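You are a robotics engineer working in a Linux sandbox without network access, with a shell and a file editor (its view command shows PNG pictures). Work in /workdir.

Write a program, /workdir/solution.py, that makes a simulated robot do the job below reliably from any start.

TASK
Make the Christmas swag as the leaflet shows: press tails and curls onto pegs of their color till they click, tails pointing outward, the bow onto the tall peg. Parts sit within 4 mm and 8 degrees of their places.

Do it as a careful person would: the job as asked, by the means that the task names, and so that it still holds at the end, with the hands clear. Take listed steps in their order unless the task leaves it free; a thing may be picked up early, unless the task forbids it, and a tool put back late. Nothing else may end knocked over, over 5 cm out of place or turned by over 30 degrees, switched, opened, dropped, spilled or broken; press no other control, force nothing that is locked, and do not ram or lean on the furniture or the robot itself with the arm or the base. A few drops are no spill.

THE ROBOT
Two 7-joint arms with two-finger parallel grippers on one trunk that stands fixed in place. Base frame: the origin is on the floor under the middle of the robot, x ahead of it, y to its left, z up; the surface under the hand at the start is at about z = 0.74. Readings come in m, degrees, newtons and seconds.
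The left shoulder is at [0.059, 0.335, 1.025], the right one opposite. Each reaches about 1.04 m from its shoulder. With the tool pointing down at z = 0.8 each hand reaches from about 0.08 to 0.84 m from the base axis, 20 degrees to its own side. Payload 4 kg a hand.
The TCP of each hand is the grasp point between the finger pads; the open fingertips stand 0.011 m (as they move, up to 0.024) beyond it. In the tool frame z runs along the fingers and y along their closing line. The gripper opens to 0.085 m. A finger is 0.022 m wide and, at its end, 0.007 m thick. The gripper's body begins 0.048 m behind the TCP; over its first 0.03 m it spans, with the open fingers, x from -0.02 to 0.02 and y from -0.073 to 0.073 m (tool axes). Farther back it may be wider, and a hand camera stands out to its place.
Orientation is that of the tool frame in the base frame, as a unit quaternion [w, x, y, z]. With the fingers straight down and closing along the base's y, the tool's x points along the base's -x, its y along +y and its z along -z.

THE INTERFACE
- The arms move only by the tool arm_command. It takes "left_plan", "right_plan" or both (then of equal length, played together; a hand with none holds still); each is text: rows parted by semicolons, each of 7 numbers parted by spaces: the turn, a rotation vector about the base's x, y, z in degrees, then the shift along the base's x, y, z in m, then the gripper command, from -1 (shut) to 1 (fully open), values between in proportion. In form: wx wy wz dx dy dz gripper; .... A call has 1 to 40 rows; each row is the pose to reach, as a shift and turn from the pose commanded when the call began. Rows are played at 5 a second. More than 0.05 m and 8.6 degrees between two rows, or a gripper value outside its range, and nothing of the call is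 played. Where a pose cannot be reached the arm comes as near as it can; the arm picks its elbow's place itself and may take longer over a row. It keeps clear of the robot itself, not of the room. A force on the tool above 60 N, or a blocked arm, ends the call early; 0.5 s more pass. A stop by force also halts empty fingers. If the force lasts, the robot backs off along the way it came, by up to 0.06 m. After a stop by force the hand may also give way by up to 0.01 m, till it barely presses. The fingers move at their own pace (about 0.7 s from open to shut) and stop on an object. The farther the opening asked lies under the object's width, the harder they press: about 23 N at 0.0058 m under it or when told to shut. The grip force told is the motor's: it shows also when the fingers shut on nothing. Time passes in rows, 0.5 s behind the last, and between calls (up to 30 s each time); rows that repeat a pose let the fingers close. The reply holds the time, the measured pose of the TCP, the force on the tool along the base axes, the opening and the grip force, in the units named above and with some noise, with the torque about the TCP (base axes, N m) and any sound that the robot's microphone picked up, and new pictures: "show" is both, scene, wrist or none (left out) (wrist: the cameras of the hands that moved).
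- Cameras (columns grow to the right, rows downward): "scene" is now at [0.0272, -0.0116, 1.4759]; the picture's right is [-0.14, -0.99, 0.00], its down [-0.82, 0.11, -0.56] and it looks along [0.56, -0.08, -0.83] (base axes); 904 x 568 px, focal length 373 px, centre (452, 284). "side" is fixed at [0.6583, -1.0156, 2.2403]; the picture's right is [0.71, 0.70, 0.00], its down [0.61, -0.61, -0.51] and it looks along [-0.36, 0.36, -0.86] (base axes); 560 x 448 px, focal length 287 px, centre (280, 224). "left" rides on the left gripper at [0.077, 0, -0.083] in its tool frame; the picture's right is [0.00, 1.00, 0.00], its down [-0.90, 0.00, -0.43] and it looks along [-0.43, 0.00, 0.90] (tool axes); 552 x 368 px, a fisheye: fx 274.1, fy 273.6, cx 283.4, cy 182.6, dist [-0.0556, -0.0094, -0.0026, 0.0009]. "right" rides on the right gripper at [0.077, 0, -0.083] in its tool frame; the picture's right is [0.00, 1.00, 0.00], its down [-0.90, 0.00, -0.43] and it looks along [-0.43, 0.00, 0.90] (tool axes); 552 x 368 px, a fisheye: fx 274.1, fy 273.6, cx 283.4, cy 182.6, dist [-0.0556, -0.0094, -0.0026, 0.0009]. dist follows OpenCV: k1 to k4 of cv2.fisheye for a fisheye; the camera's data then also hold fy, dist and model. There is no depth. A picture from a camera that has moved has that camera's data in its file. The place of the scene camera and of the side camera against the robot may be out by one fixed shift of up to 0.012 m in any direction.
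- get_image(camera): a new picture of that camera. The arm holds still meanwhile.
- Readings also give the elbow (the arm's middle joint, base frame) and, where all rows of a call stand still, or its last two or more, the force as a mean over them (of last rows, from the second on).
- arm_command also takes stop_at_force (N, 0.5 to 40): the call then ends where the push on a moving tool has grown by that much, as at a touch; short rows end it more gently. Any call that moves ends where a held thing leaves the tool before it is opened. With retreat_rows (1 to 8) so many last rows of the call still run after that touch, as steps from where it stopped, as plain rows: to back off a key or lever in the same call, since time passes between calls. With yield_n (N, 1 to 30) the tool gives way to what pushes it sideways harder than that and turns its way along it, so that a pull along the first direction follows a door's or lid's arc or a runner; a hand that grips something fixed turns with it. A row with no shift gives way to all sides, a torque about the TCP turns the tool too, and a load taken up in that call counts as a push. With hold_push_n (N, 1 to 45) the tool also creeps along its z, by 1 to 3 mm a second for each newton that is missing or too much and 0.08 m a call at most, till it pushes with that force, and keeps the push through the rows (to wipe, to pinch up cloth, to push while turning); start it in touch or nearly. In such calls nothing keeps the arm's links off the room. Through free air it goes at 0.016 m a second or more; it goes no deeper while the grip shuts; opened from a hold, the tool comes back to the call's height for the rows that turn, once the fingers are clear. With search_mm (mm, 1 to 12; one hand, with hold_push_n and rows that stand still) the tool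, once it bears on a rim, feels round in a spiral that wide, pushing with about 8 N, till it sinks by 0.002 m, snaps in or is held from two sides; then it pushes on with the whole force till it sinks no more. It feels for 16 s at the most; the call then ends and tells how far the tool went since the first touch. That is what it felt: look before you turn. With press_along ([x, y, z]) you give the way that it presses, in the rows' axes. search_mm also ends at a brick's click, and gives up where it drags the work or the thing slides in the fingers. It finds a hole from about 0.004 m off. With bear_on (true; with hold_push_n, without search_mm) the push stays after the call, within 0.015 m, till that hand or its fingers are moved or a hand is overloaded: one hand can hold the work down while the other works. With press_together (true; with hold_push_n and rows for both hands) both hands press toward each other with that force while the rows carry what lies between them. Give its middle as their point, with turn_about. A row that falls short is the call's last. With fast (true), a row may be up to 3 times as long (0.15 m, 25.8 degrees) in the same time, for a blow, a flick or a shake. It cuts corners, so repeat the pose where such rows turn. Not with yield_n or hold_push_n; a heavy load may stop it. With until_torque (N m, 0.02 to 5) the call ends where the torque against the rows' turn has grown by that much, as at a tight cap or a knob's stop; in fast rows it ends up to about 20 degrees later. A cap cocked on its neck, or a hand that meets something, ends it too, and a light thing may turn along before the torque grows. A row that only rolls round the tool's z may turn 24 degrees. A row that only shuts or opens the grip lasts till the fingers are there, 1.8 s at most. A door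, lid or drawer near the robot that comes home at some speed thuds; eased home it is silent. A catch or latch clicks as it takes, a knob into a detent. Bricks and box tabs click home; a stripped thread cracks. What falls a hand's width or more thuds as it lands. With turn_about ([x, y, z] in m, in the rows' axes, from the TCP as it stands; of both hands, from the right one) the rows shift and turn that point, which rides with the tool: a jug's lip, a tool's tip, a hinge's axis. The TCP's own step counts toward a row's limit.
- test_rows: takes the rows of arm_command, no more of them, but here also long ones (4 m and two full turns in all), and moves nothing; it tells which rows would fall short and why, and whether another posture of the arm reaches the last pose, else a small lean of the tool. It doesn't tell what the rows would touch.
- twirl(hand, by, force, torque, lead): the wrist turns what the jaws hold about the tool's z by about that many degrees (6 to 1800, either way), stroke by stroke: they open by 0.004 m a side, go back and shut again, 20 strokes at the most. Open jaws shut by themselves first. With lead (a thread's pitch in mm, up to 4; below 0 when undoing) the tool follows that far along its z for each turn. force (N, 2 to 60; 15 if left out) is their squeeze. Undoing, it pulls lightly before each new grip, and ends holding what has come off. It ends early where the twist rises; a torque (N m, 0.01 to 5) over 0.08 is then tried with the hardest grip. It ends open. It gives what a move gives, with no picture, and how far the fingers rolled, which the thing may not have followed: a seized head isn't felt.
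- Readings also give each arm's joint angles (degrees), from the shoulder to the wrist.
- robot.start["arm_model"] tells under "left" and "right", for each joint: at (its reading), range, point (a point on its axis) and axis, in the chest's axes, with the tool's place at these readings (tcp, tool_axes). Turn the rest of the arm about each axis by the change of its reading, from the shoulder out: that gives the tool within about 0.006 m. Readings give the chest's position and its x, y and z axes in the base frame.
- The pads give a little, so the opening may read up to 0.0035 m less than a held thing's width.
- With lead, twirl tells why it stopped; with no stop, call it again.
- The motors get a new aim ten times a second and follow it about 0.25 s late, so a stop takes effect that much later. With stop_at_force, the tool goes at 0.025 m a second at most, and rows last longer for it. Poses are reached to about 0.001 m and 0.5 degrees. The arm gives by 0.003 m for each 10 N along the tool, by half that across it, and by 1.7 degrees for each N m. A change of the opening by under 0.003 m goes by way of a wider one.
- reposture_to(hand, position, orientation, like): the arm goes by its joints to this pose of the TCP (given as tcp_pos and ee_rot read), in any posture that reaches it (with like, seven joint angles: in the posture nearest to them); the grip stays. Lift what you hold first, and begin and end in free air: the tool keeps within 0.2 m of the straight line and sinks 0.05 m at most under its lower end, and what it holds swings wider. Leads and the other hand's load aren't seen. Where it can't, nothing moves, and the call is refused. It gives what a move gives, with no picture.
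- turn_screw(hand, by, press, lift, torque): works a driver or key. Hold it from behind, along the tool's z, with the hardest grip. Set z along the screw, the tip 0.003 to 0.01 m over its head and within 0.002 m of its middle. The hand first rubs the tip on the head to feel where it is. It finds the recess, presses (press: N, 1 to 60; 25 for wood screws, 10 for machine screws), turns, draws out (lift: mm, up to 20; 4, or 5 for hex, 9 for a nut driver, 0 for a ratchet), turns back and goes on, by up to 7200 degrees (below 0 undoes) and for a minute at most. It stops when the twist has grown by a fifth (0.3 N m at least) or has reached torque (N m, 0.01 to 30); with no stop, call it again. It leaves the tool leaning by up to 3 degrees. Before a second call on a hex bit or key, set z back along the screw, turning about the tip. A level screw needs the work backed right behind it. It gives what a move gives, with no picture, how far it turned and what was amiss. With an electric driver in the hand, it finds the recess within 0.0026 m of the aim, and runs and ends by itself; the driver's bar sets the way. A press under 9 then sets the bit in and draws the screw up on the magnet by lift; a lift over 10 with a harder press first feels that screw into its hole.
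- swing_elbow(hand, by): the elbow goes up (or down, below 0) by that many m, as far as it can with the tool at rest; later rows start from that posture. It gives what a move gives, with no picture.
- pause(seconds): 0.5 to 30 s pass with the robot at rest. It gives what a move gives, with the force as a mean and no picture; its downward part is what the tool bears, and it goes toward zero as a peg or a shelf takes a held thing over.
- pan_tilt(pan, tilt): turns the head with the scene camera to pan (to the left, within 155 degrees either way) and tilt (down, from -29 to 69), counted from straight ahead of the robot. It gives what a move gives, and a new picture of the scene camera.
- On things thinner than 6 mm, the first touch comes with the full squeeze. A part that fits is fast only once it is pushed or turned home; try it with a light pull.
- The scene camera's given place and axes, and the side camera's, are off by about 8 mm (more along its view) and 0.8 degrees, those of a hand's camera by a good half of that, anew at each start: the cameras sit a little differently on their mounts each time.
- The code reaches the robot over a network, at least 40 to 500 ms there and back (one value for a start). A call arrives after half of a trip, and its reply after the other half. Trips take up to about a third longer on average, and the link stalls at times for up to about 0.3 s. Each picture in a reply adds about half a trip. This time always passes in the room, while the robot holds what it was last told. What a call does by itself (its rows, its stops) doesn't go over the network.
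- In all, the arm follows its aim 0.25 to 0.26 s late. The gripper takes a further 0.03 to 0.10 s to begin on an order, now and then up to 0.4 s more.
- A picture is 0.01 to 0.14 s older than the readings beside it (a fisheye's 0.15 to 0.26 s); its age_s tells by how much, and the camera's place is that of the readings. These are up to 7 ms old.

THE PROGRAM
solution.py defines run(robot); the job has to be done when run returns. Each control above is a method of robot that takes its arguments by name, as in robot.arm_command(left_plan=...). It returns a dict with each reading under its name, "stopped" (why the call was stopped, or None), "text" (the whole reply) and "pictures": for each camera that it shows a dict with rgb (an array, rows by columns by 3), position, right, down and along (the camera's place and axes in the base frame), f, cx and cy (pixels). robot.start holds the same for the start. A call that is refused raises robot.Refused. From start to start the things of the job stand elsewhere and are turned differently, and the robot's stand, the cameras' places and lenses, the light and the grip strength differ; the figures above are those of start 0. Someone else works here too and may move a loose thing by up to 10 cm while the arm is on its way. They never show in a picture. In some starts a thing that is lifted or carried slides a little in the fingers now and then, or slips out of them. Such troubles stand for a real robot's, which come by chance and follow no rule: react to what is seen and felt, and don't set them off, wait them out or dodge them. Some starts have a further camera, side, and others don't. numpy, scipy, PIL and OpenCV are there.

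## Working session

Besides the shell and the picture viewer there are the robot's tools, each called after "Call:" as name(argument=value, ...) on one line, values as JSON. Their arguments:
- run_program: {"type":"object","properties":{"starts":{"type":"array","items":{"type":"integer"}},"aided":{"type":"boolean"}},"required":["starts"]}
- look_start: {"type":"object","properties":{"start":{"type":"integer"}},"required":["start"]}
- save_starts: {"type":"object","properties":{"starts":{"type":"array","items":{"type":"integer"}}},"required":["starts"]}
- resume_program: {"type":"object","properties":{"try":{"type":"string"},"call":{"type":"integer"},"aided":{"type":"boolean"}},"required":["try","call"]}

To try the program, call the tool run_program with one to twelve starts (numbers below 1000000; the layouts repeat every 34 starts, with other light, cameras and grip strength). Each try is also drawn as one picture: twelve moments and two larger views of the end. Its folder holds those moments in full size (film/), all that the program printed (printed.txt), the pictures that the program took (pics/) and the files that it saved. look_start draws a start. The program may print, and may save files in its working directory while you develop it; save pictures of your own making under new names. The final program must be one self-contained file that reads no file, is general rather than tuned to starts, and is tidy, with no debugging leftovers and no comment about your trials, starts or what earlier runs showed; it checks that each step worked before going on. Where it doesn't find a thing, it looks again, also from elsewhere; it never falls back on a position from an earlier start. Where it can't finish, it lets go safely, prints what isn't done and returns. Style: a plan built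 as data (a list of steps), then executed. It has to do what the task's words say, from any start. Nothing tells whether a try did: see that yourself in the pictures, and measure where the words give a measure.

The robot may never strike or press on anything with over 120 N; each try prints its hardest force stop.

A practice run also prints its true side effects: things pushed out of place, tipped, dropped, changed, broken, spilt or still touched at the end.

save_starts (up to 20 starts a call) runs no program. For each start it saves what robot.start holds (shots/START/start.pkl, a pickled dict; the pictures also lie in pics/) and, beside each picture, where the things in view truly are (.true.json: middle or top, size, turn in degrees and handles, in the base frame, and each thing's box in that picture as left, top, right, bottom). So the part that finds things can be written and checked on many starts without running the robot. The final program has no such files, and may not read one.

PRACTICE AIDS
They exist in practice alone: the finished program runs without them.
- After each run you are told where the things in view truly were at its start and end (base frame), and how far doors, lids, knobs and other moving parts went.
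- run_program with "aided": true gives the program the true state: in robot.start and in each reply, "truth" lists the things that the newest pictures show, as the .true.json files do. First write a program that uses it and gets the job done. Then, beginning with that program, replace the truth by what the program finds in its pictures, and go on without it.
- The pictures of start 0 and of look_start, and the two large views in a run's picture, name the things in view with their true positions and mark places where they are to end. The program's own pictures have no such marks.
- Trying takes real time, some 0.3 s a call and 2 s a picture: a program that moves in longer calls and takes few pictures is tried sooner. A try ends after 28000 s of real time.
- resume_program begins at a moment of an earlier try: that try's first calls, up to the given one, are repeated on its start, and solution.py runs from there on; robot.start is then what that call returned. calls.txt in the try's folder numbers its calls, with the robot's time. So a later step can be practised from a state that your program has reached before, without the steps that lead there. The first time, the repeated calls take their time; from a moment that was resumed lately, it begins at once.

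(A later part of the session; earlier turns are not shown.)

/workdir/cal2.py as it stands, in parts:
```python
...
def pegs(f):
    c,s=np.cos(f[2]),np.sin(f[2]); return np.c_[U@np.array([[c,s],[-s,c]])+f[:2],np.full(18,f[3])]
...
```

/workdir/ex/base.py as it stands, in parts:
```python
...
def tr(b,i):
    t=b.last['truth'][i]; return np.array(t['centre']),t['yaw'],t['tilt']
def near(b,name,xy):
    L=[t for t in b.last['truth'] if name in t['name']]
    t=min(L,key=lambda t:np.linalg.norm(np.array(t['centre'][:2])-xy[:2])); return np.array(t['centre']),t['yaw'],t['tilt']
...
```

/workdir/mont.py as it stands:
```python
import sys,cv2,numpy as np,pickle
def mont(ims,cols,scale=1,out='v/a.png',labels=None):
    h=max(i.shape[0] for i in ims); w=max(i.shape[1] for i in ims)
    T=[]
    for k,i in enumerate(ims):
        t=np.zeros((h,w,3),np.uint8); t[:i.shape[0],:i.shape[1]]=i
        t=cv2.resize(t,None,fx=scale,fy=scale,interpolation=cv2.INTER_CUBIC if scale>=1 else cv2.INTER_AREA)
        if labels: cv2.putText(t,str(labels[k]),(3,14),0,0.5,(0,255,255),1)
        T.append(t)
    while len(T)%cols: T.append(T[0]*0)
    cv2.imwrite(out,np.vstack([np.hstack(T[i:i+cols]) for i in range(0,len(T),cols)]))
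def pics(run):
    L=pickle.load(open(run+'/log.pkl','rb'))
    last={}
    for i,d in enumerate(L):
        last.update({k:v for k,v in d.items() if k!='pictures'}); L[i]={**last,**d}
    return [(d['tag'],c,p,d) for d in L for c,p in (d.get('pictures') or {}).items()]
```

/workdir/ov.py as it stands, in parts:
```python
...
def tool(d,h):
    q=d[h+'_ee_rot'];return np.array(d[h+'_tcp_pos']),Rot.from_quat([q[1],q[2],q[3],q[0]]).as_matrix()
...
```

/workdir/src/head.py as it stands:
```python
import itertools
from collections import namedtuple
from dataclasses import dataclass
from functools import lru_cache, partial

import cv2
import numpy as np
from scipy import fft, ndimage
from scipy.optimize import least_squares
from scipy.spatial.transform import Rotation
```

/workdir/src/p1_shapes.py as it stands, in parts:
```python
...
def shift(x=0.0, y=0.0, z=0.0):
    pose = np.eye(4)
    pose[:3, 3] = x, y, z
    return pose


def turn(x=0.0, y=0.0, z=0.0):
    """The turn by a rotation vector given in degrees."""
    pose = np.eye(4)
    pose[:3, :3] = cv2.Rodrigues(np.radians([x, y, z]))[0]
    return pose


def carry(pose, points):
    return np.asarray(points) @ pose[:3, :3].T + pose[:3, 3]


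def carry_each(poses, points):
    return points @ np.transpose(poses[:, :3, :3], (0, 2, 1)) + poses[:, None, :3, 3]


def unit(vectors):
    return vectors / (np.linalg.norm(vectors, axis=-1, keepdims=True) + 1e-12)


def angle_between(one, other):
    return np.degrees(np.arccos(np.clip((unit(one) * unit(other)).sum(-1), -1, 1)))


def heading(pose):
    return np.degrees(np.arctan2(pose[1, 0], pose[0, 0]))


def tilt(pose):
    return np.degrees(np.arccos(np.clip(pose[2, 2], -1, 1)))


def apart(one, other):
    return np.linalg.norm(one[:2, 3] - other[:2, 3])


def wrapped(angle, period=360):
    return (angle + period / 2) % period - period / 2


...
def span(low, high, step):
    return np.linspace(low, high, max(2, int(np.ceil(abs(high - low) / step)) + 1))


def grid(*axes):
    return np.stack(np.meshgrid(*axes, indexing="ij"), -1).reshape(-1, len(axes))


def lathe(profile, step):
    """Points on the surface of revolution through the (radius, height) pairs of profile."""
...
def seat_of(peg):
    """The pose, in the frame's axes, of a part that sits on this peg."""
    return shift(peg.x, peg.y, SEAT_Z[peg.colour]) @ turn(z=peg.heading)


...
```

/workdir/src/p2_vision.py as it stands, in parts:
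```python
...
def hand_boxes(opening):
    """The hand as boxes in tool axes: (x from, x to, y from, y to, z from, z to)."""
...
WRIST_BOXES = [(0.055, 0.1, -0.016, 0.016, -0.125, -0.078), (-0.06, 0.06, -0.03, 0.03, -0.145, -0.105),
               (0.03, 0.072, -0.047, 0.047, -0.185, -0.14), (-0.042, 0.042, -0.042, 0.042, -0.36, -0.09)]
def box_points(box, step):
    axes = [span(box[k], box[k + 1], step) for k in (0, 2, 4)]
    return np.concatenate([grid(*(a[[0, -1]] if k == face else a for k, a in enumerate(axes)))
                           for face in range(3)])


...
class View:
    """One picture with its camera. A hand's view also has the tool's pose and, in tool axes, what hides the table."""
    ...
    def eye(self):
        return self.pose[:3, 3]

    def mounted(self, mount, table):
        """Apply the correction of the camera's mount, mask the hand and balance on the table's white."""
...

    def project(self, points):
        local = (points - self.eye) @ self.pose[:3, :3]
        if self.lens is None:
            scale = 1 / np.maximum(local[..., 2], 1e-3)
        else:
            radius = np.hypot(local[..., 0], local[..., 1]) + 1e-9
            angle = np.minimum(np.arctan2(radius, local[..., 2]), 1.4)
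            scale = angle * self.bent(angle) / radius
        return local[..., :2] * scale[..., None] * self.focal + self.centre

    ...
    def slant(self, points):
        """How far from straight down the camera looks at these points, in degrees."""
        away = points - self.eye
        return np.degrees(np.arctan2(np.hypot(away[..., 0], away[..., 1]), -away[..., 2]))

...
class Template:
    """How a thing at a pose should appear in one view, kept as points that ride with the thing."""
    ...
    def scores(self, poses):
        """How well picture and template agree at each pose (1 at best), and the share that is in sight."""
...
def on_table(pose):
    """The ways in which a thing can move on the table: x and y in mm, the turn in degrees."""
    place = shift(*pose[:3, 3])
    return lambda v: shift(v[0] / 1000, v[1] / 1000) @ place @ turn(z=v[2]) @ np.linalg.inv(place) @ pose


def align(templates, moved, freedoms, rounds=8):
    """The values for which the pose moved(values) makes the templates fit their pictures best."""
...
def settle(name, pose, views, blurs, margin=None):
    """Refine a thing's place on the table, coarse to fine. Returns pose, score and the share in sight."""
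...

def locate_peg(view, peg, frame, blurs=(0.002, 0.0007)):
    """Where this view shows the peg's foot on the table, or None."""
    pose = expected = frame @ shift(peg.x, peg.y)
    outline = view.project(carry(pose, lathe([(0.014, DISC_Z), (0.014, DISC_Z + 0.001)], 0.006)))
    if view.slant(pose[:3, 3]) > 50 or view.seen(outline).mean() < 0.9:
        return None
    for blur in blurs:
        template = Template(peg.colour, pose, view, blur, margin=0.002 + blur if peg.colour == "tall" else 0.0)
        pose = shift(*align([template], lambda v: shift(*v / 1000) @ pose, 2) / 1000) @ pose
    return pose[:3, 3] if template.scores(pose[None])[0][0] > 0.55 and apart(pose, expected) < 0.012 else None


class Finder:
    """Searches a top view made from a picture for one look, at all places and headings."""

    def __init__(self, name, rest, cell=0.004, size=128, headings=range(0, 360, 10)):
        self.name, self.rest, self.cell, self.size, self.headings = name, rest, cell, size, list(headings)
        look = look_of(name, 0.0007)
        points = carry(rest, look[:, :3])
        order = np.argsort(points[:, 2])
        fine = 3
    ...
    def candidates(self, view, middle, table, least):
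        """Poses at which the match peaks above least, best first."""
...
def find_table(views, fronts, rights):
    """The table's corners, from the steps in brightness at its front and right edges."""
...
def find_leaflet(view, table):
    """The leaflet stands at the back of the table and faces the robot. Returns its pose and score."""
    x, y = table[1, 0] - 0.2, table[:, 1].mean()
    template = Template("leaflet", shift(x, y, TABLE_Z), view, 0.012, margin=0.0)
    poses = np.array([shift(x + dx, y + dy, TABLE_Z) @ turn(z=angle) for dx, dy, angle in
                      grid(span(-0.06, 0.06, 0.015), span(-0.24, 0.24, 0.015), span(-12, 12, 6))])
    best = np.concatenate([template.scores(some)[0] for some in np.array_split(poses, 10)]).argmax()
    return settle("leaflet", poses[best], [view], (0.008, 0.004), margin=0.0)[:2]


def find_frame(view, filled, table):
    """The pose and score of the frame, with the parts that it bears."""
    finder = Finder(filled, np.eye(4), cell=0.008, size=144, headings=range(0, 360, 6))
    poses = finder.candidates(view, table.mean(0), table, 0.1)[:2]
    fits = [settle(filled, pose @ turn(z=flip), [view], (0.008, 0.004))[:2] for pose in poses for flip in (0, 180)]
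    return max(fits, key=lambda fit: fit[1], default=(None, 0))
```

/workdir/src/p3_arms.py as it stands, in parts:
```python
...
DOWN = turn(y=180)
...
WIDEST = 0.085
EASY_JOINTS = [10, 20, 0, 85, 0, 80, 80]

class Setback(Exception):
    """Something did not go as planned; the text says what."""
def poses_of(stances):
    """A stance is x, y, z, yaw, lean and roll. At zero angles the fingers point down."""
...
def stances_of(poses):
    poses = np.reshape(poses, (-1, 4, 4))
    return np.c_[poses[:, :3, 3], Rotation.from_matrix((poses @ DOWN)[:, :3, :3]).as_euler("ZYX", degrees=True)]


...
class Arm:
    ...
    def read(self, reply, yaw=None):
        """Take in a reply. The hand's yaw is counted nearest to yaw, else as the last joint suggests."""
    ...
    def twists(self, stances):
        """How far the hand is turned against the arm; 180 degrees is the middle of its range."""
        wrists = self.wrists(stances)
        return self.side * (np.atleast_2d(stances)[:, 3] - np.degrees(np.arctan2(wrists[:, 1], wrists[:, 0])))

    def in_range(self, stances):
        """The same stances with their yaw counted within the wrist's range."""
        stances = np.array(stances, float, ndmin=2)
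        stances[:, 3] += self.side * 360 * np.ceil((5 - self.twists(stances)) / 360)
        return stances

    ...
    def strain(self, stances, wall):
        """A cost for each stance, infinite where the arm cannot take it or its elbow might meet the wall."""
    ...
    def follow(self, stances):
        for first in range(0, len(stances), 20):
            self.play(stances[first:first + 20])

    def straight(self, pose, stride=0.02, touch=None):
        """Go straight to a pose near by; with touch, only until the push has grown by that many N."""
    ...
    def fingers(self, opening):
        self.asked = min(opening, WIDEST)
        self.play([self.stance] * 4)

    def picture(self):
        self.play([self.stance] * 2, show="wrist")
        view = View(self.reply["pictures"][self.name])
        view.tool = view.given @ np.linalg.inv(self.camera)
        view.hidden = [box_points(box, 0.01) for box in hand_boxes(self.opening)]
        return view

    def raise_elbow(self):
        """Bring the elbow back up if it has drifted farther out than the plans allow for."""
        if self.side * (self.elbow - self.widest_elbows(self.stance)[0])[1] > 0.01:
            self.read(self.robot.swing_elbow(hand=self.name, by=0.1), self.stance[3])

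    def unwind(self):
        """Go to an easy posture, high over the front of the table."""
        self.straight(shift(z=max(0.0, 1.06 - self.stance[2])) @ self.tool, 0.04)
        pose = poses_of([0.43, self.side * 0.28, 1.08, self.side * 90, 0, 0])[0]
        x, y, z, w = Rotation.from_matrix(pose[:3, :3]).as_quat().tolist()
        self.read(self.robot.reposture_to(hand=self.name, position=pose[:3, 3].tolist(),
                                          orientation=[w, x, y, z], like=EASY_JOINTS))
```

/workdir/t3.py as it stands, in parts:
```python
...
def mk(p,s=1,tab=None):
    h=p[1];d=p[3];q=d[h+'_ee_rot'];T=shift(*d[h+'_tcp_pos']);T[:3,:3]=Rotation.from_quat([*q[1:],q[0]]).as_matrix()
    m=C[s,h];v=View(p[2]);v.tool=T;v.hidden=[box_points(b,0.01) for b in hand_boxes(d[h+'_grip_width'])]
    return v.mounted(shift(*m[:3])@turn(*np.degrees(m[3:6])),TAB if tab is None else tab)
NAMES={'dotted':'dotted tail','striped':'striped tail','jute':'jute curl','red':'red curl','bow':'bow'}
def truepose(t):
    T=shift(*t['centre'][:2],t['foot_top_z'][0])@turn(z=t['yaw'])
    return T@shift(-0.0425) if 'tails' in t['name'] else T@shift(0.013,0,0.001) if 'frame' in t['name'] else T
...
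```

```bash
cd /workdir; python3 - <<'E'
p='/workdir/src/p2_vision.py';s=open(p).read()
s=s.replace("x, y = table[1, 0] - 0.2, table[:, 1].mean()","x, y = table[1, 0] - 0.23, table[:, 1].mean()").replace("grid(span(-0.06, 0.06, 0.015), span(-0.24, 0.24, 0.015), span(-12, 12, 6))","grid(span(-0.075, 0.075, 0.015), span(-0.21, 0.21, 0.015), span(-12, 12, 6))")
open(p,'w').write(s)
p='/workdir/src/p3_arms.py';s=open(p).read()
s=s.replace("[0.43, self.side * 0.28, 1.08, self.side * 90, 0, 0]","[0.4, self.side * 0.38, 1.06, self.side * 90, 0, 0]").replace("EASY_JOINTS = [10, 20, 0, 85, 0, 80, 80]","EASY_JOINTS = [0, 10, 0, 95, 0, 75, 95]")
open(p,'w').write(s)
E
cat > src/p4_world.py <<'E'
# ---------------------------------------------------------------- parts and ways to grip them

Grip = namedtuple("Grip", "pose width cost")
Kind = namedtuple("Kind", "bulk middle radius spread turns least grips")


def tail_grips():
    """Across the socket's tube, with the pads just short of the ribbon."""
    return [Grip(shift(0.003, 0, 0.028) @ turn(y=lean) @ shift(-0.011, 0, 0.005 + 0.00026 * max(0, -lean))
                 @ turn(z=yaw) @ DOWN, 0.016, yaw / 360 + max(0, lean) / 40)
            for lean in range(-40, 41, 10) for yaw in (0, 180)]


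def curl_grips():
    """Round the top of the rolls, from any side."""
    return [Grip(shift(z=0.072 - 0.00013 * abs(lean)) @ turn(z=yaw) @ turn(y=lean) @ DOWN, 0.052,
                 abs(wrapped(yaw, 90)) / 150)
            for lean in (-30, -15, 0, 15, 30, 45, 60) for yaw in range(0, 360, 15)]


def bow_grips():
    """By the topmost loop, along it or across it."""
    return [Grip(shift(z=0.083) @ turn(z=yaw) @ turn(y=lean) @ shift(z=0.015 + 0.00015 * abs(lean)) @ DOWN,
                 0.022 if yaw % 180 else 0.030, 0.5 if yaw % 180 else 0.0)
            for lean in range(-20, 41, 10) for yaw in range(0, 360, 90)]


TAIL = Kind(TAIL_BULK, (0.043, 0, 0.02), 0.062, 0.024, (0,), 0.6, tail_grips())
CURL = Kind(CURL_BULK, (0, 0, 0.05), 0.03, 0.014, (0, 90, 180, 270), 0.5, curl_grips())
BOW = Kind(BOW_BULK, (0, 0, 0.05), 0.077, 0.022, (0,), 0.6, bow_grips())
KINDS = {"dotted tail": TAIL, "striped tail": TAIL, "jute curl": CURL, "red curl": CURL, "bow": BOW}


@dataclass(eq=False)
class Part:
    """A loose part; slant and score belong to the picture that gave its pose."""
    name: str
    pose: np.ndarray
    slant: float = 90.0
    score: float = 0.0

    @property
    def kind(self):
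        return KINDS[self.name]

    @property
    def middle(self):
        return carry(self.pose, self.kind.middle)

    def overlaps(self, other):
        return np.linalg.norm((self.middle - other.middle)[:2]) < 0.6 * (self.kind.radius + other.kind.radius)


@dataclass
class Hold:
    """A part in the fingers: its pose in tool axes and how it looked when it was gripped."""
    name: str
    pose: np.ndarray
    width: float
    imprint: Template = None

    @property
    def bulk(self):
        return carry(self.pose, KINDS[self.name].bulk[::7])


@lru_cache(None)
def hand_bulk(opening):
    return np.concatenate([box_points(box, 0.005) for box in hand_boxes(opening)]
                          + [box_points(box, 0.011) for box in WRIST_BOXES])


class Terrain:
    """The height of all that stands on or by the table, widened by each of a few margins."""
    CELL, CORNER, SHAPE = 0.002, np.array([-0.1, -1.1]), np.array([650, 1100])
    MARGINS = np.array([0.002, 0.004, 0.008, 0.014, 0.024])

    def __init__(self, points, table):
        self.heights = np.full(self.SHAPE, TABLE_Z, np.float32)
        np.maximum.at(self.heights, self.cells(points), points[:, 2])
        self.wall = table[1, 1] + WALL_GAP
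        back, left = self.cells(table[1] + WALL_GAP - 0.012)
        self.heights[back:], self.heights[:, left:] = 2, 2
        sizes = 2 * np.int32(np.round(self.MARGINS / self.CELL)) + 1
        self.widened = np.dstack([cv2.dilate(self.heights, cv2.getStructuringElement(cv2.MORPH_ELLIPSE, (n, n)))
                                  for n in sizes])

    def cells(self, points):
        cells = np.int32((points[..., :2] - self.CORNER) / self.CELL).clip(0, self.SHAPE - 1)
        return cells[..., 0], cells[..., 1]

    def room(self, poses, bulk, above=0.004):
        """For each pose, the widest margin that the bulk keeps to all sides while it stays above everything."""
        points = carry_each(poses, bulk)
        clear = (self.widened[self.cells(points)] < points[..., 2:] - above).all(1)
        return (clear * self.MARGINS).max(1)

    def hides(self, eye, points):
        along = points[:, None] + np.linspace(0.03, 0.7, 30)[:, None] * (eye - points)[:, None]
        return (self.heights[self.cells(along)] > along[..., 2] + 0.012).any(1)


# ---------------------------------------------------------------- what is where

class Scene:
    """The table, the leaflet, the frame with its filled pegs and the loose parts, as last seen."""

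    def __init__(self, table, leaflet, frame):
        self.table, self.leaflet, self.frame = table, leaflet, frame
        self.filled, self.loose = (), []
        self.finders = [Finder(name, np.eye(4), headings=range(0, 180 if kind is CURL else 360, 10))
                        for name, kind in KINDS.items()]

    def seat(self, peg):
        return self.frame @ seat_of(peg)

    def seated(self):
        return [Part(PART_FOR[peg.colour], self.seat(peg)) for peg in self.filled]

    def free_pegs(self):
        return [peg for peg in PEGS if peg not in self.filled]

    def terrain(self, *without, idle=None):
        """All obstacles but the given parts and pegs, with the idle hand among them."""
        bulks = [carry(self.leaflet, LEAFLET_BULK), carry(self.frame, FRAME_BULK)]
        bulks += [carry(part.pose, part.kind.bulk) for part in self.loose + self.seated() if part not in without]
        bulks += [carry(self.seat(peg), PIN_BULK) for peg in self.free_pegs() if peg not in without]
        if idle is not None:
            bulks.append(lathe([(0, 0.6), (0.11, 0.6)], 0.0014) + idle.tool[:3, 3])
        return Terrain(np.concatenate(bulks), self.table)

    @staticmethod
    def sighting(name, pose, view, blurs=(0.004, 0.002)):
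        pose, score, share = settle(name, pose, [view], blurs)
        part = Part(name, pose, score=score if share > 0.6 else 0.0)
        part.slant = view.slant(part.middle)
        return part

    @staticmethod
    def in_view(part, view, slant):
        outline = view.project(carry(part.pose, part.kind.bulk[::50]))
        return view.slant(part.middle) < slant and view.seen(outline).mean() > 0.85

    def observe(self, view):
        """Bring the list of loose parts up to date with one picture."""
        checks = {part: self.sighting(part.name, part.pose, view)
                  for part in self.loose if self.in_view(part, view, 38)}
        sure = [seen for seen in checks.values() if seen.score > seen.kind.least + 0.15] + self.seated()
        sightings = list(checks.values())
        for finder in self.finders:
            for pose in finder.candidates(view, view.eye, self.table, 0.3)[:6]:
                guess = Part(finder.name, pose)
                if self.in_view(guess, view, 42) and not any(guess.overlaps(part) for part in sure):
                    sightings.append(self.sighting(finder.name, pose, view))
        taken = self.seated()
        for seen in sorted(sightings, key=lambda part: -part.score):
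            if seen.score > seen.kind.least and not any(seen.overlaps(part) for part in taken):
                taken.append(seen)
                self.enter(seen)
        for part, seen in checks.items():
            if seen.score < part.kind.least - 0.15 and part in self.loose:
                self.loose.remove(part)

    def enter(self, seen):
        """Put a sighting in the place of what was known there, unless that was seen better."""
        rivals = [part for part in self.loose if part.overlaps(seen)]
        if not any(np.linalg.norm(part.middle - seen.middle) < 0.008 and part.slant < seen.slant for part in rivals):
            self.loose = [part for part in self.loose if part not in rivals] + [seen]

    def shortage(self):
        """The names of the parts that are still needed but not known."""
        needed = Counter(PART_FOR[peg.colour] for peg in self.free_pegs())
        return needed - Counter(part.name for part in self.loose)

    def pegs_in(self, view):
        """The free pegs that this view should show, and where it shows them (None if it does not)."""
        terrain, rim = self.terrain(*PEGS), lathe([(0.014, DISC_Z), (0.014, DISC_Z + 0.001)], 0.006)
        places = {}
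        for peg in self.free_pegs():
            pose = self.frame @ shift(peg.x, peg.y)
            outline = carry(pose, rim)
            if (view.slant(pose[:3, 3]) < 48 and view.seen(view.project(outline)).all()
                    and not terrain.hides(view.eye, outline).any()):
                places[peg] = locate_peg(view, peg.colour, pose)
        return places

    def fit_frame(self, places, focus):
        """Move the frame so that its pegs lie where they were seen, those near focus above all."""
        own = np.array([(peg.x, peg.y, 0) for peg in places])
        weights = 1 / (0.0004 + 0.003 * np.linalg.norm(own - (focus.x, focus.y, 0), axis=1, keepdims=True))
        moved = on_table(self.frame)

        def misfit(values):
            return np.r_[((carry(moved(values), own) - list(places.values())) * weights).ravel(), values[2]]

        self.frame = moved(least_squares(misfit, np.zeros(3), loss="soft_l1").x)


# ---------------------------------------------------------------- planning

CARRY_Z = TABLE_Z + 0.115
Transfer = namedtuple("Transfer", "cost arm part grip goal")


def load_of(arm):
    """The hand and what it holds, as points in tool axes."""
    hand = hand_bulk(round(max(arm.opening, arm.asked), 3))
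    return hand if arm.hold is None else np.concatenate([hand, arm.hold.bulk])


def lifted(stances, load):
    """The stances, raised as far as it takes to bring the load over all parts."""
    stances = np.array(stances, float, ndmin=2)
    stances[:, 2] += np.maximum(0, CARRY_Z - stances[:, 2] - (poses_of(stances)[:, 2, :3] @ load.T).min(1))
    return stances


def grip_costs(arm, kind, pose, terrain, spread):
    """For a part at this pose, the cost and the hand's yaw of each grip, with the fingers spread so much."""
    poses = pose @ np.array([grip.pose for grip in kind.grips])
    stances = arm.in_range(stances_of(poses))
    costs = np.maximum(arm.strain(stances, terrain.wall), arm.strain(stances + (0, 0, 0.12, 0, 0, 0), terrain.wall))
    costs[abs(stances[:, 5]) > 25] = np.inf
    widths = np.array([grip.width for grip in kind.grips])
    for width in set(widths[np.isfinite(costs)]):
        some = np.isfinite(costs) & (widths == width)
        room = terrain.room(poses[some], hand_bulk(width + spread))
        costs[some] += np.where(room > 0, np.interp(room, terrain.MARGINS, [4, 2, 0.8, 0.3, 0]), np.inf)
    return costs, stances[:, 3]


def best_transfer(arm, part, terrain, goals):
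    """The best grip for taking the part to one of the goals, each given with its grip_costs."""
    costs, yaws = grip_costs(arm, part.kind, part.pose, terrain, part.kind.spread)
    costs = costs + [grip.cost for grip in part.kind.grips]
    totals = np.array([costs + there + abs(turned - yaws) / 400 for _, (there, turned) in goals])
    goal, grip = np.unravel_index(totals.argmin(), totals.shape)
    return Transfer(totals.min(), arm, part, part.kind.grips[grip], goals[goal][0])


def free_spots(terrain, table, radius, count):
    """Places on the table with room round them, the roomiest first."""
    free = np.zeros(terrain.SHAPE, bool)
    rows, columns = terrain.cells(table)
    free[rows[0]:rows[1], columns[0]:columns[1]] = True
    room = ndimage.distance_transform_edt(free & (terrain.heights < TABLE_Z + 0.002)) * terrain.CELL
    spots = []
    while len(spots) < count and room.max() > radius + 0.012:
        cell = np.unravel_index(room.argmax(), room.shape)
        spots.append(terrain.CORNER + np.multiply(cell, terrain.CELL))
        cv2.circle(room, (int(cell[1]), int(cell[0])), 35, 0, -1)
    return spots


def find_route(arm, goal, terrain):
    """Stances that lead from where the arm is to goal, over everything: straight if may be, else by a hub."""
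    load = load_of(arm)
    start, end = lifted([arm.stance, goal], load)
    ways = [[start, end]]
    for x, y in grid([0.38, 0.48, 0.58], arm.side * span(-0.1, 0.5, 0.1)):
        first, middle, last = lifted([(x, y, 0.9, yaw, 0, 0) for yaw in np.linspace(start[3], end[3], 3)], load)
        ways += [[start, middle, end], [start, first, last, end]]
    least = min(0.014, *terrain.room(poses_of([start, end]), load, 0.012))
    for route in sorted((lifted(line_through(way), load) for way in ways), key=len):
        if (np.isfinite(arm.strain(route[:-1], terrain.wall)).all()
                and terrain.room(poses_of(route), load, 0.012).min() >= least):
            return line_through([arm.stance, start, *route, goal], 0.049, 8.0)
    raise Setback(f"no free way for the {arm.name} hand")


def find_viewpoint(arm, point, radius, terrain, near, height=0.24, slant=0):
    """A stance like near from which the hand's camera sees a ball of this radius at about this slant."""
    load = load_of(arm)
    offsets = span(-0.15, 0.15, 0.03)
    choices = grid(point[0] + offsets, point[1] + offsets, [TABLE_Z + height],
                   near[3] + np.array([0, 25, -25, 60, -60, 120, -120, 180]), [near[4], 0, 13, 26, 40], [0])
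    choices[:, :3] -= poses_of(choices)[:, :3, :3] @ arm.camera[:3, 3]
    choices = arm.in_range(lifted(choices, load[::5]))
    costs = arm.strain(choices, terrain.wall) / 2 + abs(choices - near)[:, 3:5].sum(1) / 80
    choices, costs = choices[np.isfinite(costs)], costs[np.isfinite(costs)]
    cameras = poses_of(choices) @ arm.camera
    lines = point - cameras[:, :3, 3]
    rays = unit(lines[:, None] @ cameras[:, :3, :3])[:, 0]
    in_front = unit(carry(np.linalg.inv(arm.camera), load[load[:, 2] > -0.05][::4]))
    leeway = np.minimum.reduce([np.degrees(np.arccos((rays @ in_front.T).max(1).clip(-1, 1))),
                                52 - angle_between(rays, np.array([0, 0, 1])),
                                37 - abs(np.degrees(np.arctan2(rays[:, 1], rays[:, 2])))])
    costs += np.maximum(0, np.degrees(radius / np.linalg.norm(lines, axis=1)) + 3 - leeway) / 2
    costs += abs(angle_between(lines, np.array([0, 0, -1])) - slant) / 8
    for index in np.argsort(costs)[:400]:
        if terrain.room(poses_of(choices[index]), load, 0.012)[0] >= 0.014:
            return choices[index]
    raise Setback(f"no viewpoint for the {arm.name} hand")
E
sed -i 's/^from collections import namedtuple/from collections import Counter, namedtuple/' src/head.py
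python3 - <<'E'
p='/workdir/src/p2_vision.py';s=open(p).read()
a=s.index('def locate_peg');b=s.index('class Finder')
s=s[:a]+'''def locate_peg(view, colour, expected):
    """Where this view shows the foot of a peg that is expected at about that pose, or None."""
    pose = expected
    for blur in (0.002, 0.0007):
        template = Template(colour, pose, view, blur, margin=0.002 + blur if colour == "tall" else 0.0)
        pose = shift(*align([template], lambda v: shift(*v / 1000) @ pose, 2) / 1000) @ pose
    return pose[:3, 3] if template.scores(pose[None])[0][0] > 0.5 and apart(pose, expected) < 0.012 else None


'''+s[b:]
open(p,'w').write(s)
E
cat > t10.py <<'E'
from t3 import *
S=pickle.load(open('scenes.pkl','rb'))
for s,r in ((1,'010_start1'),(5,'008_start5'),(13,'008_start13'),(21,'008_start21')):
    sc=Scene(*S[s]);P=[p for p in pics('runs/'+r) if p[1]!='scene' and (s,p[1]) in C]
    TR=[(n,truepose(t)) for t in pickle.load(open('runs/'+r+'/log.pkl','rb'))[0].get('truth',[]) for n in KINDS if 0]
    t0=time.time()
    for p in P[::2]:
        v=mk(p,s,sc.table);sc.observe(v)
        for t in p[3]['truth'][1:]:
            n=[NAMES[k] for k in NAMES if k in t['name']][0]
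            if not any(apart(q,truepose(t))<0.01 for _,q in TR): TR.append((n,truepose(t)))
    print(s,len(P[::2]),(time.time()-t0)/len(P[::2]),sc.shortage())
    for q in sorted(sc.loose,key=lambda q:q.name):
        n,T=min(TR,key=lambda t:apart(t[1],q.pose));e=np.linalg.inv(T)@q.pose
        print('  ',q.name,q.pose[:2,3].round(3),'sl',round(q.slant),'sc',round(q.score,2),n==q.name,(e[:2,3]*1000).round(1),round(wrapped(heading(e),90 if 'curl' in n else 360),1))
E
python3 t10.py
```

```text
1 23 2.3352259242016338 Counter({'red curl': 2, 'dotted tail': 1, 'striped tail': 1, 'jute curl': 1})
   bow [ 0.724 -0.372] sl 13 sc 0.86 False [ 267.4 -160. ] 13.6
   dotted tail [0.365 0.415] sl 1 sc 0.92 True [-0.4  0.2] -0.1
   dotted tail [0.236 0.39 ] sl 33 sc 0.9 True [0.4 0.3] 0.1
   dotted tail [0.469 0.613] sl 24 sc 0.92 True [ 0.3 -0.4] 0.0
   jute curl [0.533 0.462] sl 11 sc 0.84 True [0.1 2.8] 0.4
   jute curl [0.599 0.563] sl 37 sc 0.66 True [-2.8  2. ] 3.4
   jute curl [0.584 0.382] sl 14 sc 0.85 True [1.4 0.6] 0.6
   red curl [ 0.266 -0.158] sl 37 sc 0.85 True [2.2 1.9] -5.3
   red curl [ 0.255 -0.257] sl 22 sc 0.83 True [ 0.7 -1.3] 0.1
   red curl [ 0.419 -0.308] sl 0 sc 0.84 True [0.2 0.3] -1.8
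   red curl [ 0.536 -0.326] sl 29 sc 0.77 True [104.6 -55.4] 20.8
   striped tail [ 0.22  -0.449] sl 34 sc 0.93 True [ 1.3 -0.5] -0.2
   striped tail [ 0.42  -0.668] sl 25 sc 0.94 True [ 0.6 -0.3] 0.2
   striped tail [ 0.349 -0.465] sl 13 sc 0.95 True [ 1.4 -0.5] 0.4
5 12 3.7827922304471335 Counter({'dotted tail': 3, 'red curl': 3, 'striped tail': 2, 'jute curl': 1})
   bow [ 0.771 -0.486] sl 14 sc 0.89 False [-145.2  -19.1] 4.0
   dotted tail [0.227 0.513] sl 1 sc 0.89 True [ 0.4 -1.2] 0.2
   jute curl [0.54  0.358] sl 0 sc 0.84 True [0.3 1.6] 0.7
   jute curl [0.656 0.304] sl 29 sc 0.85 True [0.2 1. ] 1.0
   jute curl [0.565 0.264] sl 1 sc 0.84 True [0.7 2.1] 0.5
   red curl [ 0.535 -0.476] sl 1 sc 0.86 True [ 0.5 -0.1] -0.7
   red curl [ 0.793 -0.624] sl 37 sc 0.81 True [-177.  117.] -22.0
   red curl [ 0.625 -0.495] sl 24 sc 0.8 True [-0.4  0.2] -5.1
   striped tail [ 0.23  -0.483] sl 1 sc 0.96 True [-0.6  0.5] -0.2
   striped tail [ 0.353 -0.483] sl 2 sc 0.95 True [-0.1  0.2] -0.7
13 12 3.5289671421051025 Counter({'red curl': 3, 'dotted tail': 2, 'striped tail': 1, 'jute curl': 1})
   bow [ 0.783 -0.384] sl 8 sc 0.9 False [244.6  -6.6] -37.2
   dotted tail [0.273 0.545] sl 2 sc 0.9 True [-0.   0.8] -0.6
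   dotted tail [0.293 0.37 ] sl 42 sc 0.77 True [-1.1 -1. ] 0.7
   jute curl [0.823 0.358] sl 1 sc 0.81 True [-1.3  1.1] -0.8
   jute curl [0.592 0.313] sl 1 sc 0.82 True [-0.3  2.7] 0.2
   jute curl [0.572 0.438] sl 34 sc 0.73 True [-0.9  2.5] -1.1
   red curl [ 0.601 -0.549] sl 2 sc 0.84 True [-1.9  1.2] -1.0
   red curl [ 0.589 -0.699] sl 40 sc 0.59 True [-0.9 -2.7] -13.8
   red curl [ 0.643 -0.365] sl 29 sc 0.81 True [-113.4   62.1] -43.8
   striped tail [ 0.245 -0.408] sl 1 sc 0.94 True [-0.9 -0.4] 0.2
   striped tail [ 0.451 -0.521] sl 2 sc 0.93 True [0.4 0.6] -0.5
   striped tail [ 0.365 -0.66 ] sl 41 sc 0.89 True [0.1 2.1] 0.5
21 8 3.9348185658454895 Counter({'red curl': 6, 'striped tail': 4, 'jute curl': 3, 'dotted tail': 2, 'bow': 1})
   dotted tail [0.364 0.646] sl 2 sc 0.93 True [-0.6  0.2] 0.0
   dotted tail [0.709 0.664] sl 41 sc 0.87 True [-0.4 -1.3] 0.4
   jute curl [0.707 0.495] sl 0 sc 0.84 True [1.4 0.4] -0.0
```

```bash
cd /workdir; cat > src/p5_job.py <<'E'
# ---------------------------------------------------------------- the job

# The looks from which a hand's camera is calibrated: place along the frame, twist of the hand, slant.
CALIBRATION_LOOKS = [(0.11, 120, 0), (-0.11, 120, 0), (0, 180, 35), (0, 240, 0), (0, 300, 35)]
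# Where a part is tried, in m from where its peg was seen, until it clicks.
PECKS = [(0, 0)] + [(radius * np.cos(angle), radius * np.sin(angle)) for radius, count in ((0.0028, 6), (0.0055, 12))
                    for angle in np.linspace(0, 2 * np.pi, count, endpoint=False)]


class Job:
    def __init__(self, robot):
        self.robot = robot
        self.left, self.right = self.arms = Arm(robot, "left"), Arm(robot, "right")
        self.scene, self.active, self.parked = None, self.left, set()
        self.lost_at = None

    # Moving and looking.

    def other(self, arm):
        return self.right if arm is self.left else self.left

    def terrain(self, arm, *without):
        return self.scene.terrain(*without, idle=self.other(arm))

    def use(self, arm):
        """Give one arm the room over the table; the other one waits at its own side."""
        idle = self.other(arm)
        if idle not in self.parked:
            y = min(0.58, self.scene.table[1, 1] - 0.15) if idle is self.left else -0.58
            yaw = idle.side * 225
            idle.follow(find_route(idle, idle.in_range([0.32, y, 0.96, yaw, 0, 0])[0], self.terrain(idle)))
        self.active, self.parked = arm, {idle}

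    def travel(self, arm, stance):
        self.use(arm)
        if arm is self.left:
            arm.raise_elbow()
        arm.follow(find_route(arm, arm.in_range(stance)[0], self.terrain(arm)))

    def picture(self, arm):
        view = arm.picture()
        if arm.hold:
            view.hidden.append(arm.hold.bulk)
        return view.mounted(arm.mount, self.scene.table)

    def look_at(self, arm, point, radius, near=None, **options):
        self.use(arm)
        near = arm.stance if near is None else near
        self.travel(arm, find_viewpoint(arm, np.array(point), radius, self.terrain(arm), near, **options))
        return self.picture(arm)

    def twisted(self, arm, point, twist):
        """The upright stance over a point with the hand twisted by so much."""
        stance = np.array([*point[:2], CARRY_Z, 0, 0, 0])
        stance[3] = arm.side * (twist - arm.twists(stance)[0])
        return stance

    # Getting to know the scene.

    def unwind(self, arm):
        arm.fingers(WIDEST)
        arm.unwind()

    def find_scene(self):
        for pan in (0, 15, -15):
            view = View(self.robot.pan_tilt(pan=pan, tilt=55)["pictures"]["scene"])
            view.mounted(np.eye(4), np.array([[0.3, -0.5], [0.8, 0.5]]))
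            table = find_table([view], (0.05, 0.45), (-1.0, -0.4))
            view.mounted(np.eye(4), table)
            (leaflet, leaflet_score), (frame, frame_score) = find_leaflet(view, table), find_frame(view, (), table)
            if min(leaflet_score, frame_score) > 0.5:
                self.scene = Scene(table, leaflet, frame)
                return
        raise Setback("the frame and the leaflet are not to be seen")

    def calibrate(self, arm):
        """Find how the hand's camera sits on its mount, from the pegs as several looks show them."""
        scene, views = self.scene, []
        for along, twist, slant in CALIBRATION_LOOKS:
            point = carry(scene.frame, (along, 0, DISC_Z))
            views.append(self.look_at(arm, point, 0.07, self.twisted(arm, point, twist), slant=slant))
        for first in (True, False):
            sights = []
            for view in views:
                if first:
                    scene.frame = settle((), scene.frame, [view], (0.008, 0.004))[0]
                sights += [(view, (peg.x, peg.y, DISC_Z), view.project(place + (0, 0, DISC_Z)))
                           for peg, place in scene.pegs_in(view).items() if place is not None and peg.colour != "tall"]
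            if len(sights) < 20:
                raise Setback("too few pegs in sight")
            arm.mount, scene.frame, error = fit_mount(sights, scene.frame)
            for view in views:
                view.mounted(arm.mount, scene.table)
        if error > 0.7:
            raise Setback("the looks at the frame disagree")

    def measure_table(self):
        """Place the table's edges and the leaflet exactly, with the right hand's camera."""
        scene, (front, right) = self.scene, self.scene.table[0]
        view = self.look_at(self.right, (front + 0.1, right + 0.12, TABLE_Z), 0.12, height=0.36)
        scene.table = find_table([view], (front - 0.04, front + 0.04), (right - 0.06, right + 0.06))
        scene.observe(view)

    def take_stock(self):
        """Look over the table, first where something was lost, until all parts still needed are known."""
        scene = self.scene
        for columns, height in ((6, 0.34), (7, 0.27)):
            points = list(grid(np.linspace(*scene.table[:, 0] + (0.13, -0.13), 3),
                               np.linspace(*scene.table[:, 1] + (0.12, -0.12), columns), [TABLE_Z]))
            start = self.active.tool[:3, 3]
            if self.lost_at is not None:
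                start, self.lost_at = np.append(self.lost_at[:2], TABLE_Z), None
                points.append(start)
            while points and scene.shortage():
                point = points.pop(np.argmin([np.linalg.norm((p - start)[:2]) + 0.3 * (p[1] * self.active.side < -0.1)
                                              for p in points]))
                arm = self.active if point[1] * self.active.side > -0.1 else self.other(self.active)
                scene.observe(self.look_at(arm, point, 0.12, self.twisted(arm, point, 190), height=height))
                start = point

    def sight_peg(self, arm, peg, near):
        """Look at a free peg and bring the frame's pose up to date; seek the frame if it has been moved."""
        scene = self.scene
        for _ in range(3):
            view = self.look_at(arm, carry(scene.frame, (peg.x, peg.y, DISC_Z)), 0.018, near)
            if self.check_frame(view, peg).get(peg) is not None:
                return view
            view = self.look_at(arm, carry(scene.frame, (0, 0, 0)), 0.15, height=0.42)
            frame, score = find_frame(view, scene.filled, scene.table)
            if score > 0.45:
                scene.frame = frame
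        raise Setback(f"the {peg.colour} peg is not to be seen")

    def check_frame(self, view, focus):
        """Follow the frame by the pegs in view. Returns those seen: none if it is not where it was."""
        places = self.scene.pegs_in(view)
        seen = {peg: place for peg, place in places.items() if place is not None}
        if len(seen) <= 0.5 * len(places):
            return {}
        self.scene.fit_frame(seen, focus)
        return seen

    # Choosing what to do.

    def goals(self, arm, kind, poses, terrain):
        return [(pose, grip_costs(arm, kind, pose, terrain, 0.008)) for pose in poses]

    def seats(self, arm, kind, peg):
        poses = [self.scene.seat(peg) @ turn(z=angle) for angle in kind.turns]
        return self.goals(arm, kind, poses, self.scene.terrain(peg))

    def choose(self, parts, peg):
        """The best transfer of one of the parts: to the peg, or else to a free spot on the way there."""
        kind = parts[0].kind
        seats = {arm: self.seats(arm, kind, peg) for arm in self.arms}
        terrains = {part: self.scene.terrain(part) for part in parts}
        direct = min((best_transfer(arm, part, terrains[part], seats[arm]) for part in parts for arm in self.arms),
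                     key=lambda transfer: transfer.cost + 0.5 * (transfer.arm is not self.active))
        choice = direct.cost if tilt(direct.part.pose) < 20 else np.inf, direct, True
        for part in parts:
            terrain = terrains[part]
            for spot in free_spots(terrain, self.scene.table, kind.radius, 16):
                if choice[0] < 8 or not choice[2] and choice[0] < 11:
                    break
                for angle in range(0, 180 if kind is CURL else 360, 45):
                    pose = shift(*spot, TABLE_Z) @ turn(z=angle) @ shift(-kind.middle[0])
                    onward = min(best_transfer(arm, Part(part.name, pose), terrain, seats[arm]).cost
                                 for arm in self.arms)
                    for arm in self.arms if onward + 4 < choice[0] else ():
                        first = best_transfer(arm, part, terrain, self.goals(arm, kind, [pose], terrain))
                        if first.cost + onward + 4 < choice[0]:
                            choice = first.cost + onward + 4, first, False
        if not np.isfinite(choice[0]):
            raise Setback(f"no way to bring a {parts[0].name} to its peg")
        return choice[1:]

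    # Handling a part.

    def examine(self, transfer):
        """Look at the part from straight above. Returns it as now seen."""
        scene, arm, part = self.scene, transfer.arm, transfer.part
        near = arm.in_range(stances_of(part.pose @ transfer.grip.pose))[0]
        part.slant = 90.0
        view = self.look_at(arm, part.middle, part.kind.radius, near, height=max(0.24, 4 * part.kind.radius))
        scene.observe(view)
        there = [seen for seen in scene.loose if seen.name == part.name and seen.overlaps(part) and seen is not part]
        if not there:
            if part in scene.loose:
                scene.loose.remove(part)
            self.lost_at = part.middle
            raise Setback(f"the {part.name} is no longer where it was")
        part = there[0]
        if part.kind is CURL and tilt(part.pose) < 20:
            turns = [part.pose @ turn(z=angle) for angle in range(0, 180, 15)]
            part.pose = max(turns, key=lambda pose: Template(part.name, pose, view, 0.003).scores(pose[None])[0][0])
        part.pose = settle(part.name, part.pose, [view], (0.002, 0.0012))[0]
        return part

    def pick_up(self, transfer):
        scene, arm, part, grip = self.scene, transfer.arm, transfer.part, transfer.grip
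        self.use(arm)
        arm.asked = grip.width + part.kind.spread
        goal = part.pose @ grip.pose
        self.travel(arm, lifted(stances_of(goal), hand_bulk(arm.asked)))
        seen = scene.sighting(part.name, part.pose, self.picture(arm), (0.002,))
        if seen.score < part.kind.least - 0.15 or np.linalg.norm(seen.middle - part.middle) > 0.005:
            raise Setback(f"the {part.name} has been moved")
        arm.straight(shift(z=0.035) @ goal)
        if not arm.straight(goal, 0.005, touch=6):
            raise Setback(f"the fingers met something by the {part.name}")
        arm.fingers(0)
        if abs(arm.opening - grip.width) > 0.004:
            raise Setback(f"the fingers did not close on the {part.name} as they should")
        view = self.picture(arm)
        scene.loose.remove(part)
        arm.hold = Hold(part.name, np.linalg.inv(view.tool) @ part.pose, arm.opening)
        self.learn_hold(arm.hold, view)
        arm.straight(shift(z=0.02) @ arm.tool, 0.01)

    def learn_hold(self, hold, view):
        pose = view.tool @ hold.pose
        if KINDS[hold.name] is not CURL:
            pose = settle(hold.name, pose, [view], (0.002, 0.0009))[0]
        hold.pose = np.linalg.inv(view.tool) @ pose
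        hold.pose[1, 3] = 0

    def check_hold(self, arm, view):
        pass

    def let_go(self, arm):
        hold, arm.hold = arm.hold, None
        arm.fingers(hold.width + 0.009)
        arm.straight(shift(z=0.035) @ arm.tool, 0.01)

    def set_down(self, arm, goal):
        hold = arm.hold
        self.travel(arm, lifted(stances_of(goal @ np.linalg.inv(hold.pose)), load_of(arm)))
        self.check_hold(arm, self.picture(arm))
        goal = goal @ np.linalg.inv(hold.pose)
        arm.straight(shift(z=0.02) @ goal)
        arm.straight(shift(z=-0.008) @ goal, 0.002, touch=2.5)
        part = Part(hold.name, arm.tool @ hold.pose)
        part.pose = shift(*part.pose[:2, 3], TABLE_Z) @ turn(z=heading(part.pose))
        self.scene.loose.append(part)
        self.let_go(arm)

    def press_on(self, arm, peg, seat):
        """Press the held part onto the peg, feeling round for the pin, until it clicks."""
        scene, hold = self.scene, arm.hold
        place = np.linalg.inv(scene.frame) @ seat

        def goal():
            return scene.frame @ place @ np.linalg.inv(hold.pose)

        self.check_hold(arm, self.sight_peg(arm, peg, arm.in_range(stances_of(goal()))[0]))
        self.travel(arm, lifted(stances_of(goal()), load_of(arm)))
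        arm.straight(shift(z=PIN_LENGTH + 0.03) @ goal(), 0.015)
        view = self.picture(arm)
        self.check_frame(view, peg)
        self.check_hold(arm, view)
        arm.heard = ""
        for dx, dy in PECKS:
            aim = shift(dx, dy) @ goal()
            arm.straight(shift(z=PIN_LENGTH + 0.005) @ aim, 0.005, touch=6)
            arm.straight(shift(z=-0.005) @ aim, 0.0015, touch=5)
            if "snap" not in arm.heard and arm.tool[2, 3] < aim[2, 3] + 0.6 * PIN_LENGTH:
                arm.straight(shift(z=-0.008) @ arm.tool, 0.0015, touch=15)
            if "snap" in arm.heard:
                scene.filled += (peg,)
                self.let_go(arm)
                return
            arm.straight(shift(z=aim[2, 3] + PIN_LENGTH + 0.005 - arm.tool[2, 3]) @ arm.tool, 0.005)
        raise Setback(f"the {hold.name} did not click")

    def mount(self, peg):
        name = PART_FOR[peg.colour]
        for _ in range(4):
            if self.scene.shortage()[name] or self.lost_at is not None:
                self.take_stock()
            parts = [part for part in self.scene.loose if part.name == name]
            if not parts:
                raise Setback(f"no {name} is to be found")
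            part = self.examine(self.choose(parts, peg)[0])
            transfer, direct = self.choose([part], peg)
            self.pick_up(transfer)
            if direct:
                self.press_on(transfer.arm, peg, transfer.goal)
                self.rise(transfer.arm)
                self.picture(transfer.arm)
                return
            self.set_down(transfer.arm, transfer.goal)
        raise Setback(f"the {name} does not come to a place from which it can be mounted")

    def rise(self, arm):
        arm.follow(line_through([arm.stance, *lifted(arm.stance, load_of(arm))], 0.02))

    def regroup(self):
        """After a setback: put down what is held, and get the hand out from between the parts."""
        arm = self.active
        if self.scene is None:
            return
        if arm.hold is None and arm.asked == 0:
            self.lost_at = arm.tool[:3, 3]
            arm.fingers(arm.opening + 0.012)
        self.rise(arm)
        if arm.hold:
            kind, terrain = KINDS[arm.hold.name], self.scene.terrain()
            held = kind._replace(grips=[Grip(np.linalg.inv(arm.hold.pose), arm.hold.width, 0)])
            poses = [shift(*spot, TABLE_Z) @ turn(z=angle) @ shift(-kind.middle[0])
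                     for spot in free_spots(terrain, self.scene.table, kind.radius, 16) for angle in range(0, 360, 45)]
            self.set_down(arm, min(poses, key=lambda pose: grip_costs(arm, held, pose, terrain, 0.009)[0][0]
                                   + 3 * apart(pose, arm.tool)))

    def withdraw(self):
        self.use(self.other(self.active))

    def carry_out(self, step):
        """Try a step until it works, a few times at most. Returns what was wrong in the end, or None."""
        trouble = None
        for _ in range(step.tries):
            try:
                if trouble:
                    self.regroup()
                step.action(*step.arguments)
                return None
            except (Setback, self.robot.Refused) as setback:
                trouble = str(setback)
                print(f"{step.what}: {trouble}")
        return trouble


Step = namedtuple("Step", "what action arguments tries vital")


def plan_for(job):
    """The steps of the job; the parts go on in the leaflet's order."""
    return [
        *[Step(f"raise the {arm.name} hand", job.unwind, (arm,), 2, True) for arm in job.arms],
        Step("find the table, the leaflet and the frame", job.find_scene, (), 2, True),
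        *[Step(f"calibrate the {arm.name} camera", job.calibrate, (arm,), 3, True) for arm in job.arms],
        Step("measure the table", job.measure_table, (), 2, False),
        Step("find the parts", job.take_stock, (), 3, False),
        *[Step(f"press a {PART_FOR[peg.colour]} onto the {peg.colour} peg at {peg.x:+.3f}, {peg.y:+.3f}",
               job.mount, (peg,), 6, False) for peg in PEGS],
        Step("clear the hands", job.withdraw, (), 2, False),
    ]


def run(robot):
    job = Job(robot)
    undone = []
    for step in plan_for(job):
        trouble = job.carry_out(step)
        if trouble:
            undone.append(f"{step.what} ({trouble})")
            if step.vital:
                break
    print("Not done: " + "; ".join(undone) if undone else "All parts clicked onto their pegs.")
E
cat >> src/p2_vision.py <<'E'


def fit_mount(sights, frame):
    """The camera's mount and the frame's pose that best explain sights: (view, point of the frame, pixel)."""
    moved = on_table(frame)

    def misfit(values):
        mount, pose = shift(*values[:3] / 1000) @ turn(*values[3:6]), moved(values[6:])
        return np.concatenate([view.project(carry(pose, point), view.given @ mount) - pixel
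                               for view, point, pixel in sights])

    fit = least_squares(misfit, np.zeros(9), loss="soft_l1", f_scale=0.5)
    return shift(*fit.x[:3] / 1000) @ turn(*fit.x[3:6]), moved(fit.x[6:]), np.sqrt(np.mean(fit.fun ** 2))
E
python3 - <<'E'
p='/workdir/src/p2_vision.py';s=open(p).read()
s=s.replace('''    def project(self, points):
        local = (points - self.eye) @ self.pose[:3, :3]
''','''    def project(self, points, pose=None):
        pose = self.pose if pose is None else pose
        local = (points - pose[:3, 3]) @ pose[:3, :3]
''')
open(p,'w').write(s)
E
cat > t11.py <<'E'
# offline feasibility of the planner on all layouts (true poses)
from t3 import *
import json
S=pickle.load(open('scenes.pkl','rb'))
class R: pass
for s in map(int,sys.argv[1:]) if sys.argv[1:] else range(34):
    r=R();r.start=pickle.load(open(f'shots/{s}/start.pkl','rb'));job=Job(r)
    job.scene=sc=Scene.__new__(Scene);sc.table,sc.leaflet,sc.frame=S[s];sc.filled=();sc.loose=[]
    for f in os.listdir(f'shots/{s}/pics'):
        if f.endswith('true.json'):
            T=json.load(open(f'shots/{s}/pics/'+f));T=T if isinstance(T,list) else T['things']
            for t in T:
                if 'frame' in t['name']: sc.frame=truepose(t);sc.frame[2,3]=TABLE_Z;continue
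                q=Part([NAMES[k] for k in NAMES if k in t['name']][0],truepose(t));q.pose[2,3]=TABLE_Z
                if not any(apart(q.pose,o.pose)<0.01 for o in sc.loose): sc.loose.append(q)
    sc.loose.append(Part('bow',shift(sc.table[1,0]-0.1,sc.table[0,1]+0.3,TABLE_Z)@turn(z=s*47)))
    if any(sc.loose[-1].overlaps(o) for o in sc.loose[:-1]): sc.loose=[o for o in sc.loose[:-1] if not o.overlaps(sc.loose[-1])]+sc.loose[-1:]
    out=[];t0=time.time()
    for peg in PEGS:
        for it in range(3):
            parts=[p for p in sc.loose if p.name==PART_FOR[peg.colour]]
            if not parts: out.append('-');break
            try: tr,direct=job.choose(parts,peg)
            except Setback as e: out.append('FAIL');break
            st=stances_of(tr.goal@tr.grip.pose)[0]
            out.append('%s%.0f%s%s'%(tr.arm.name[0],tr.cost,'(%d)'%round(st[4]) if abs(st[4])>1 else '','' if direct else '>'));job.active=tr.arm
            if direct: sc.loose.remove(tr.part);break
            tr.part.pose=tr.goal
        sc.filled+=(peg,)
    print(s,' '.join(out),round(time.time()-t0),flush=True)
E
(python3 t11.py $(seq 0 16) > v/o1.txt 2>&1 & python3 t11.py $(seq 17 33) > v/o2.txt 2>&1; wait); cat v/o1.txt v/o2.txt
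```

```text
Still running in the background as job /tmp/bash_jobs.1000/7a08f802fbd5 (pid 2862).
```

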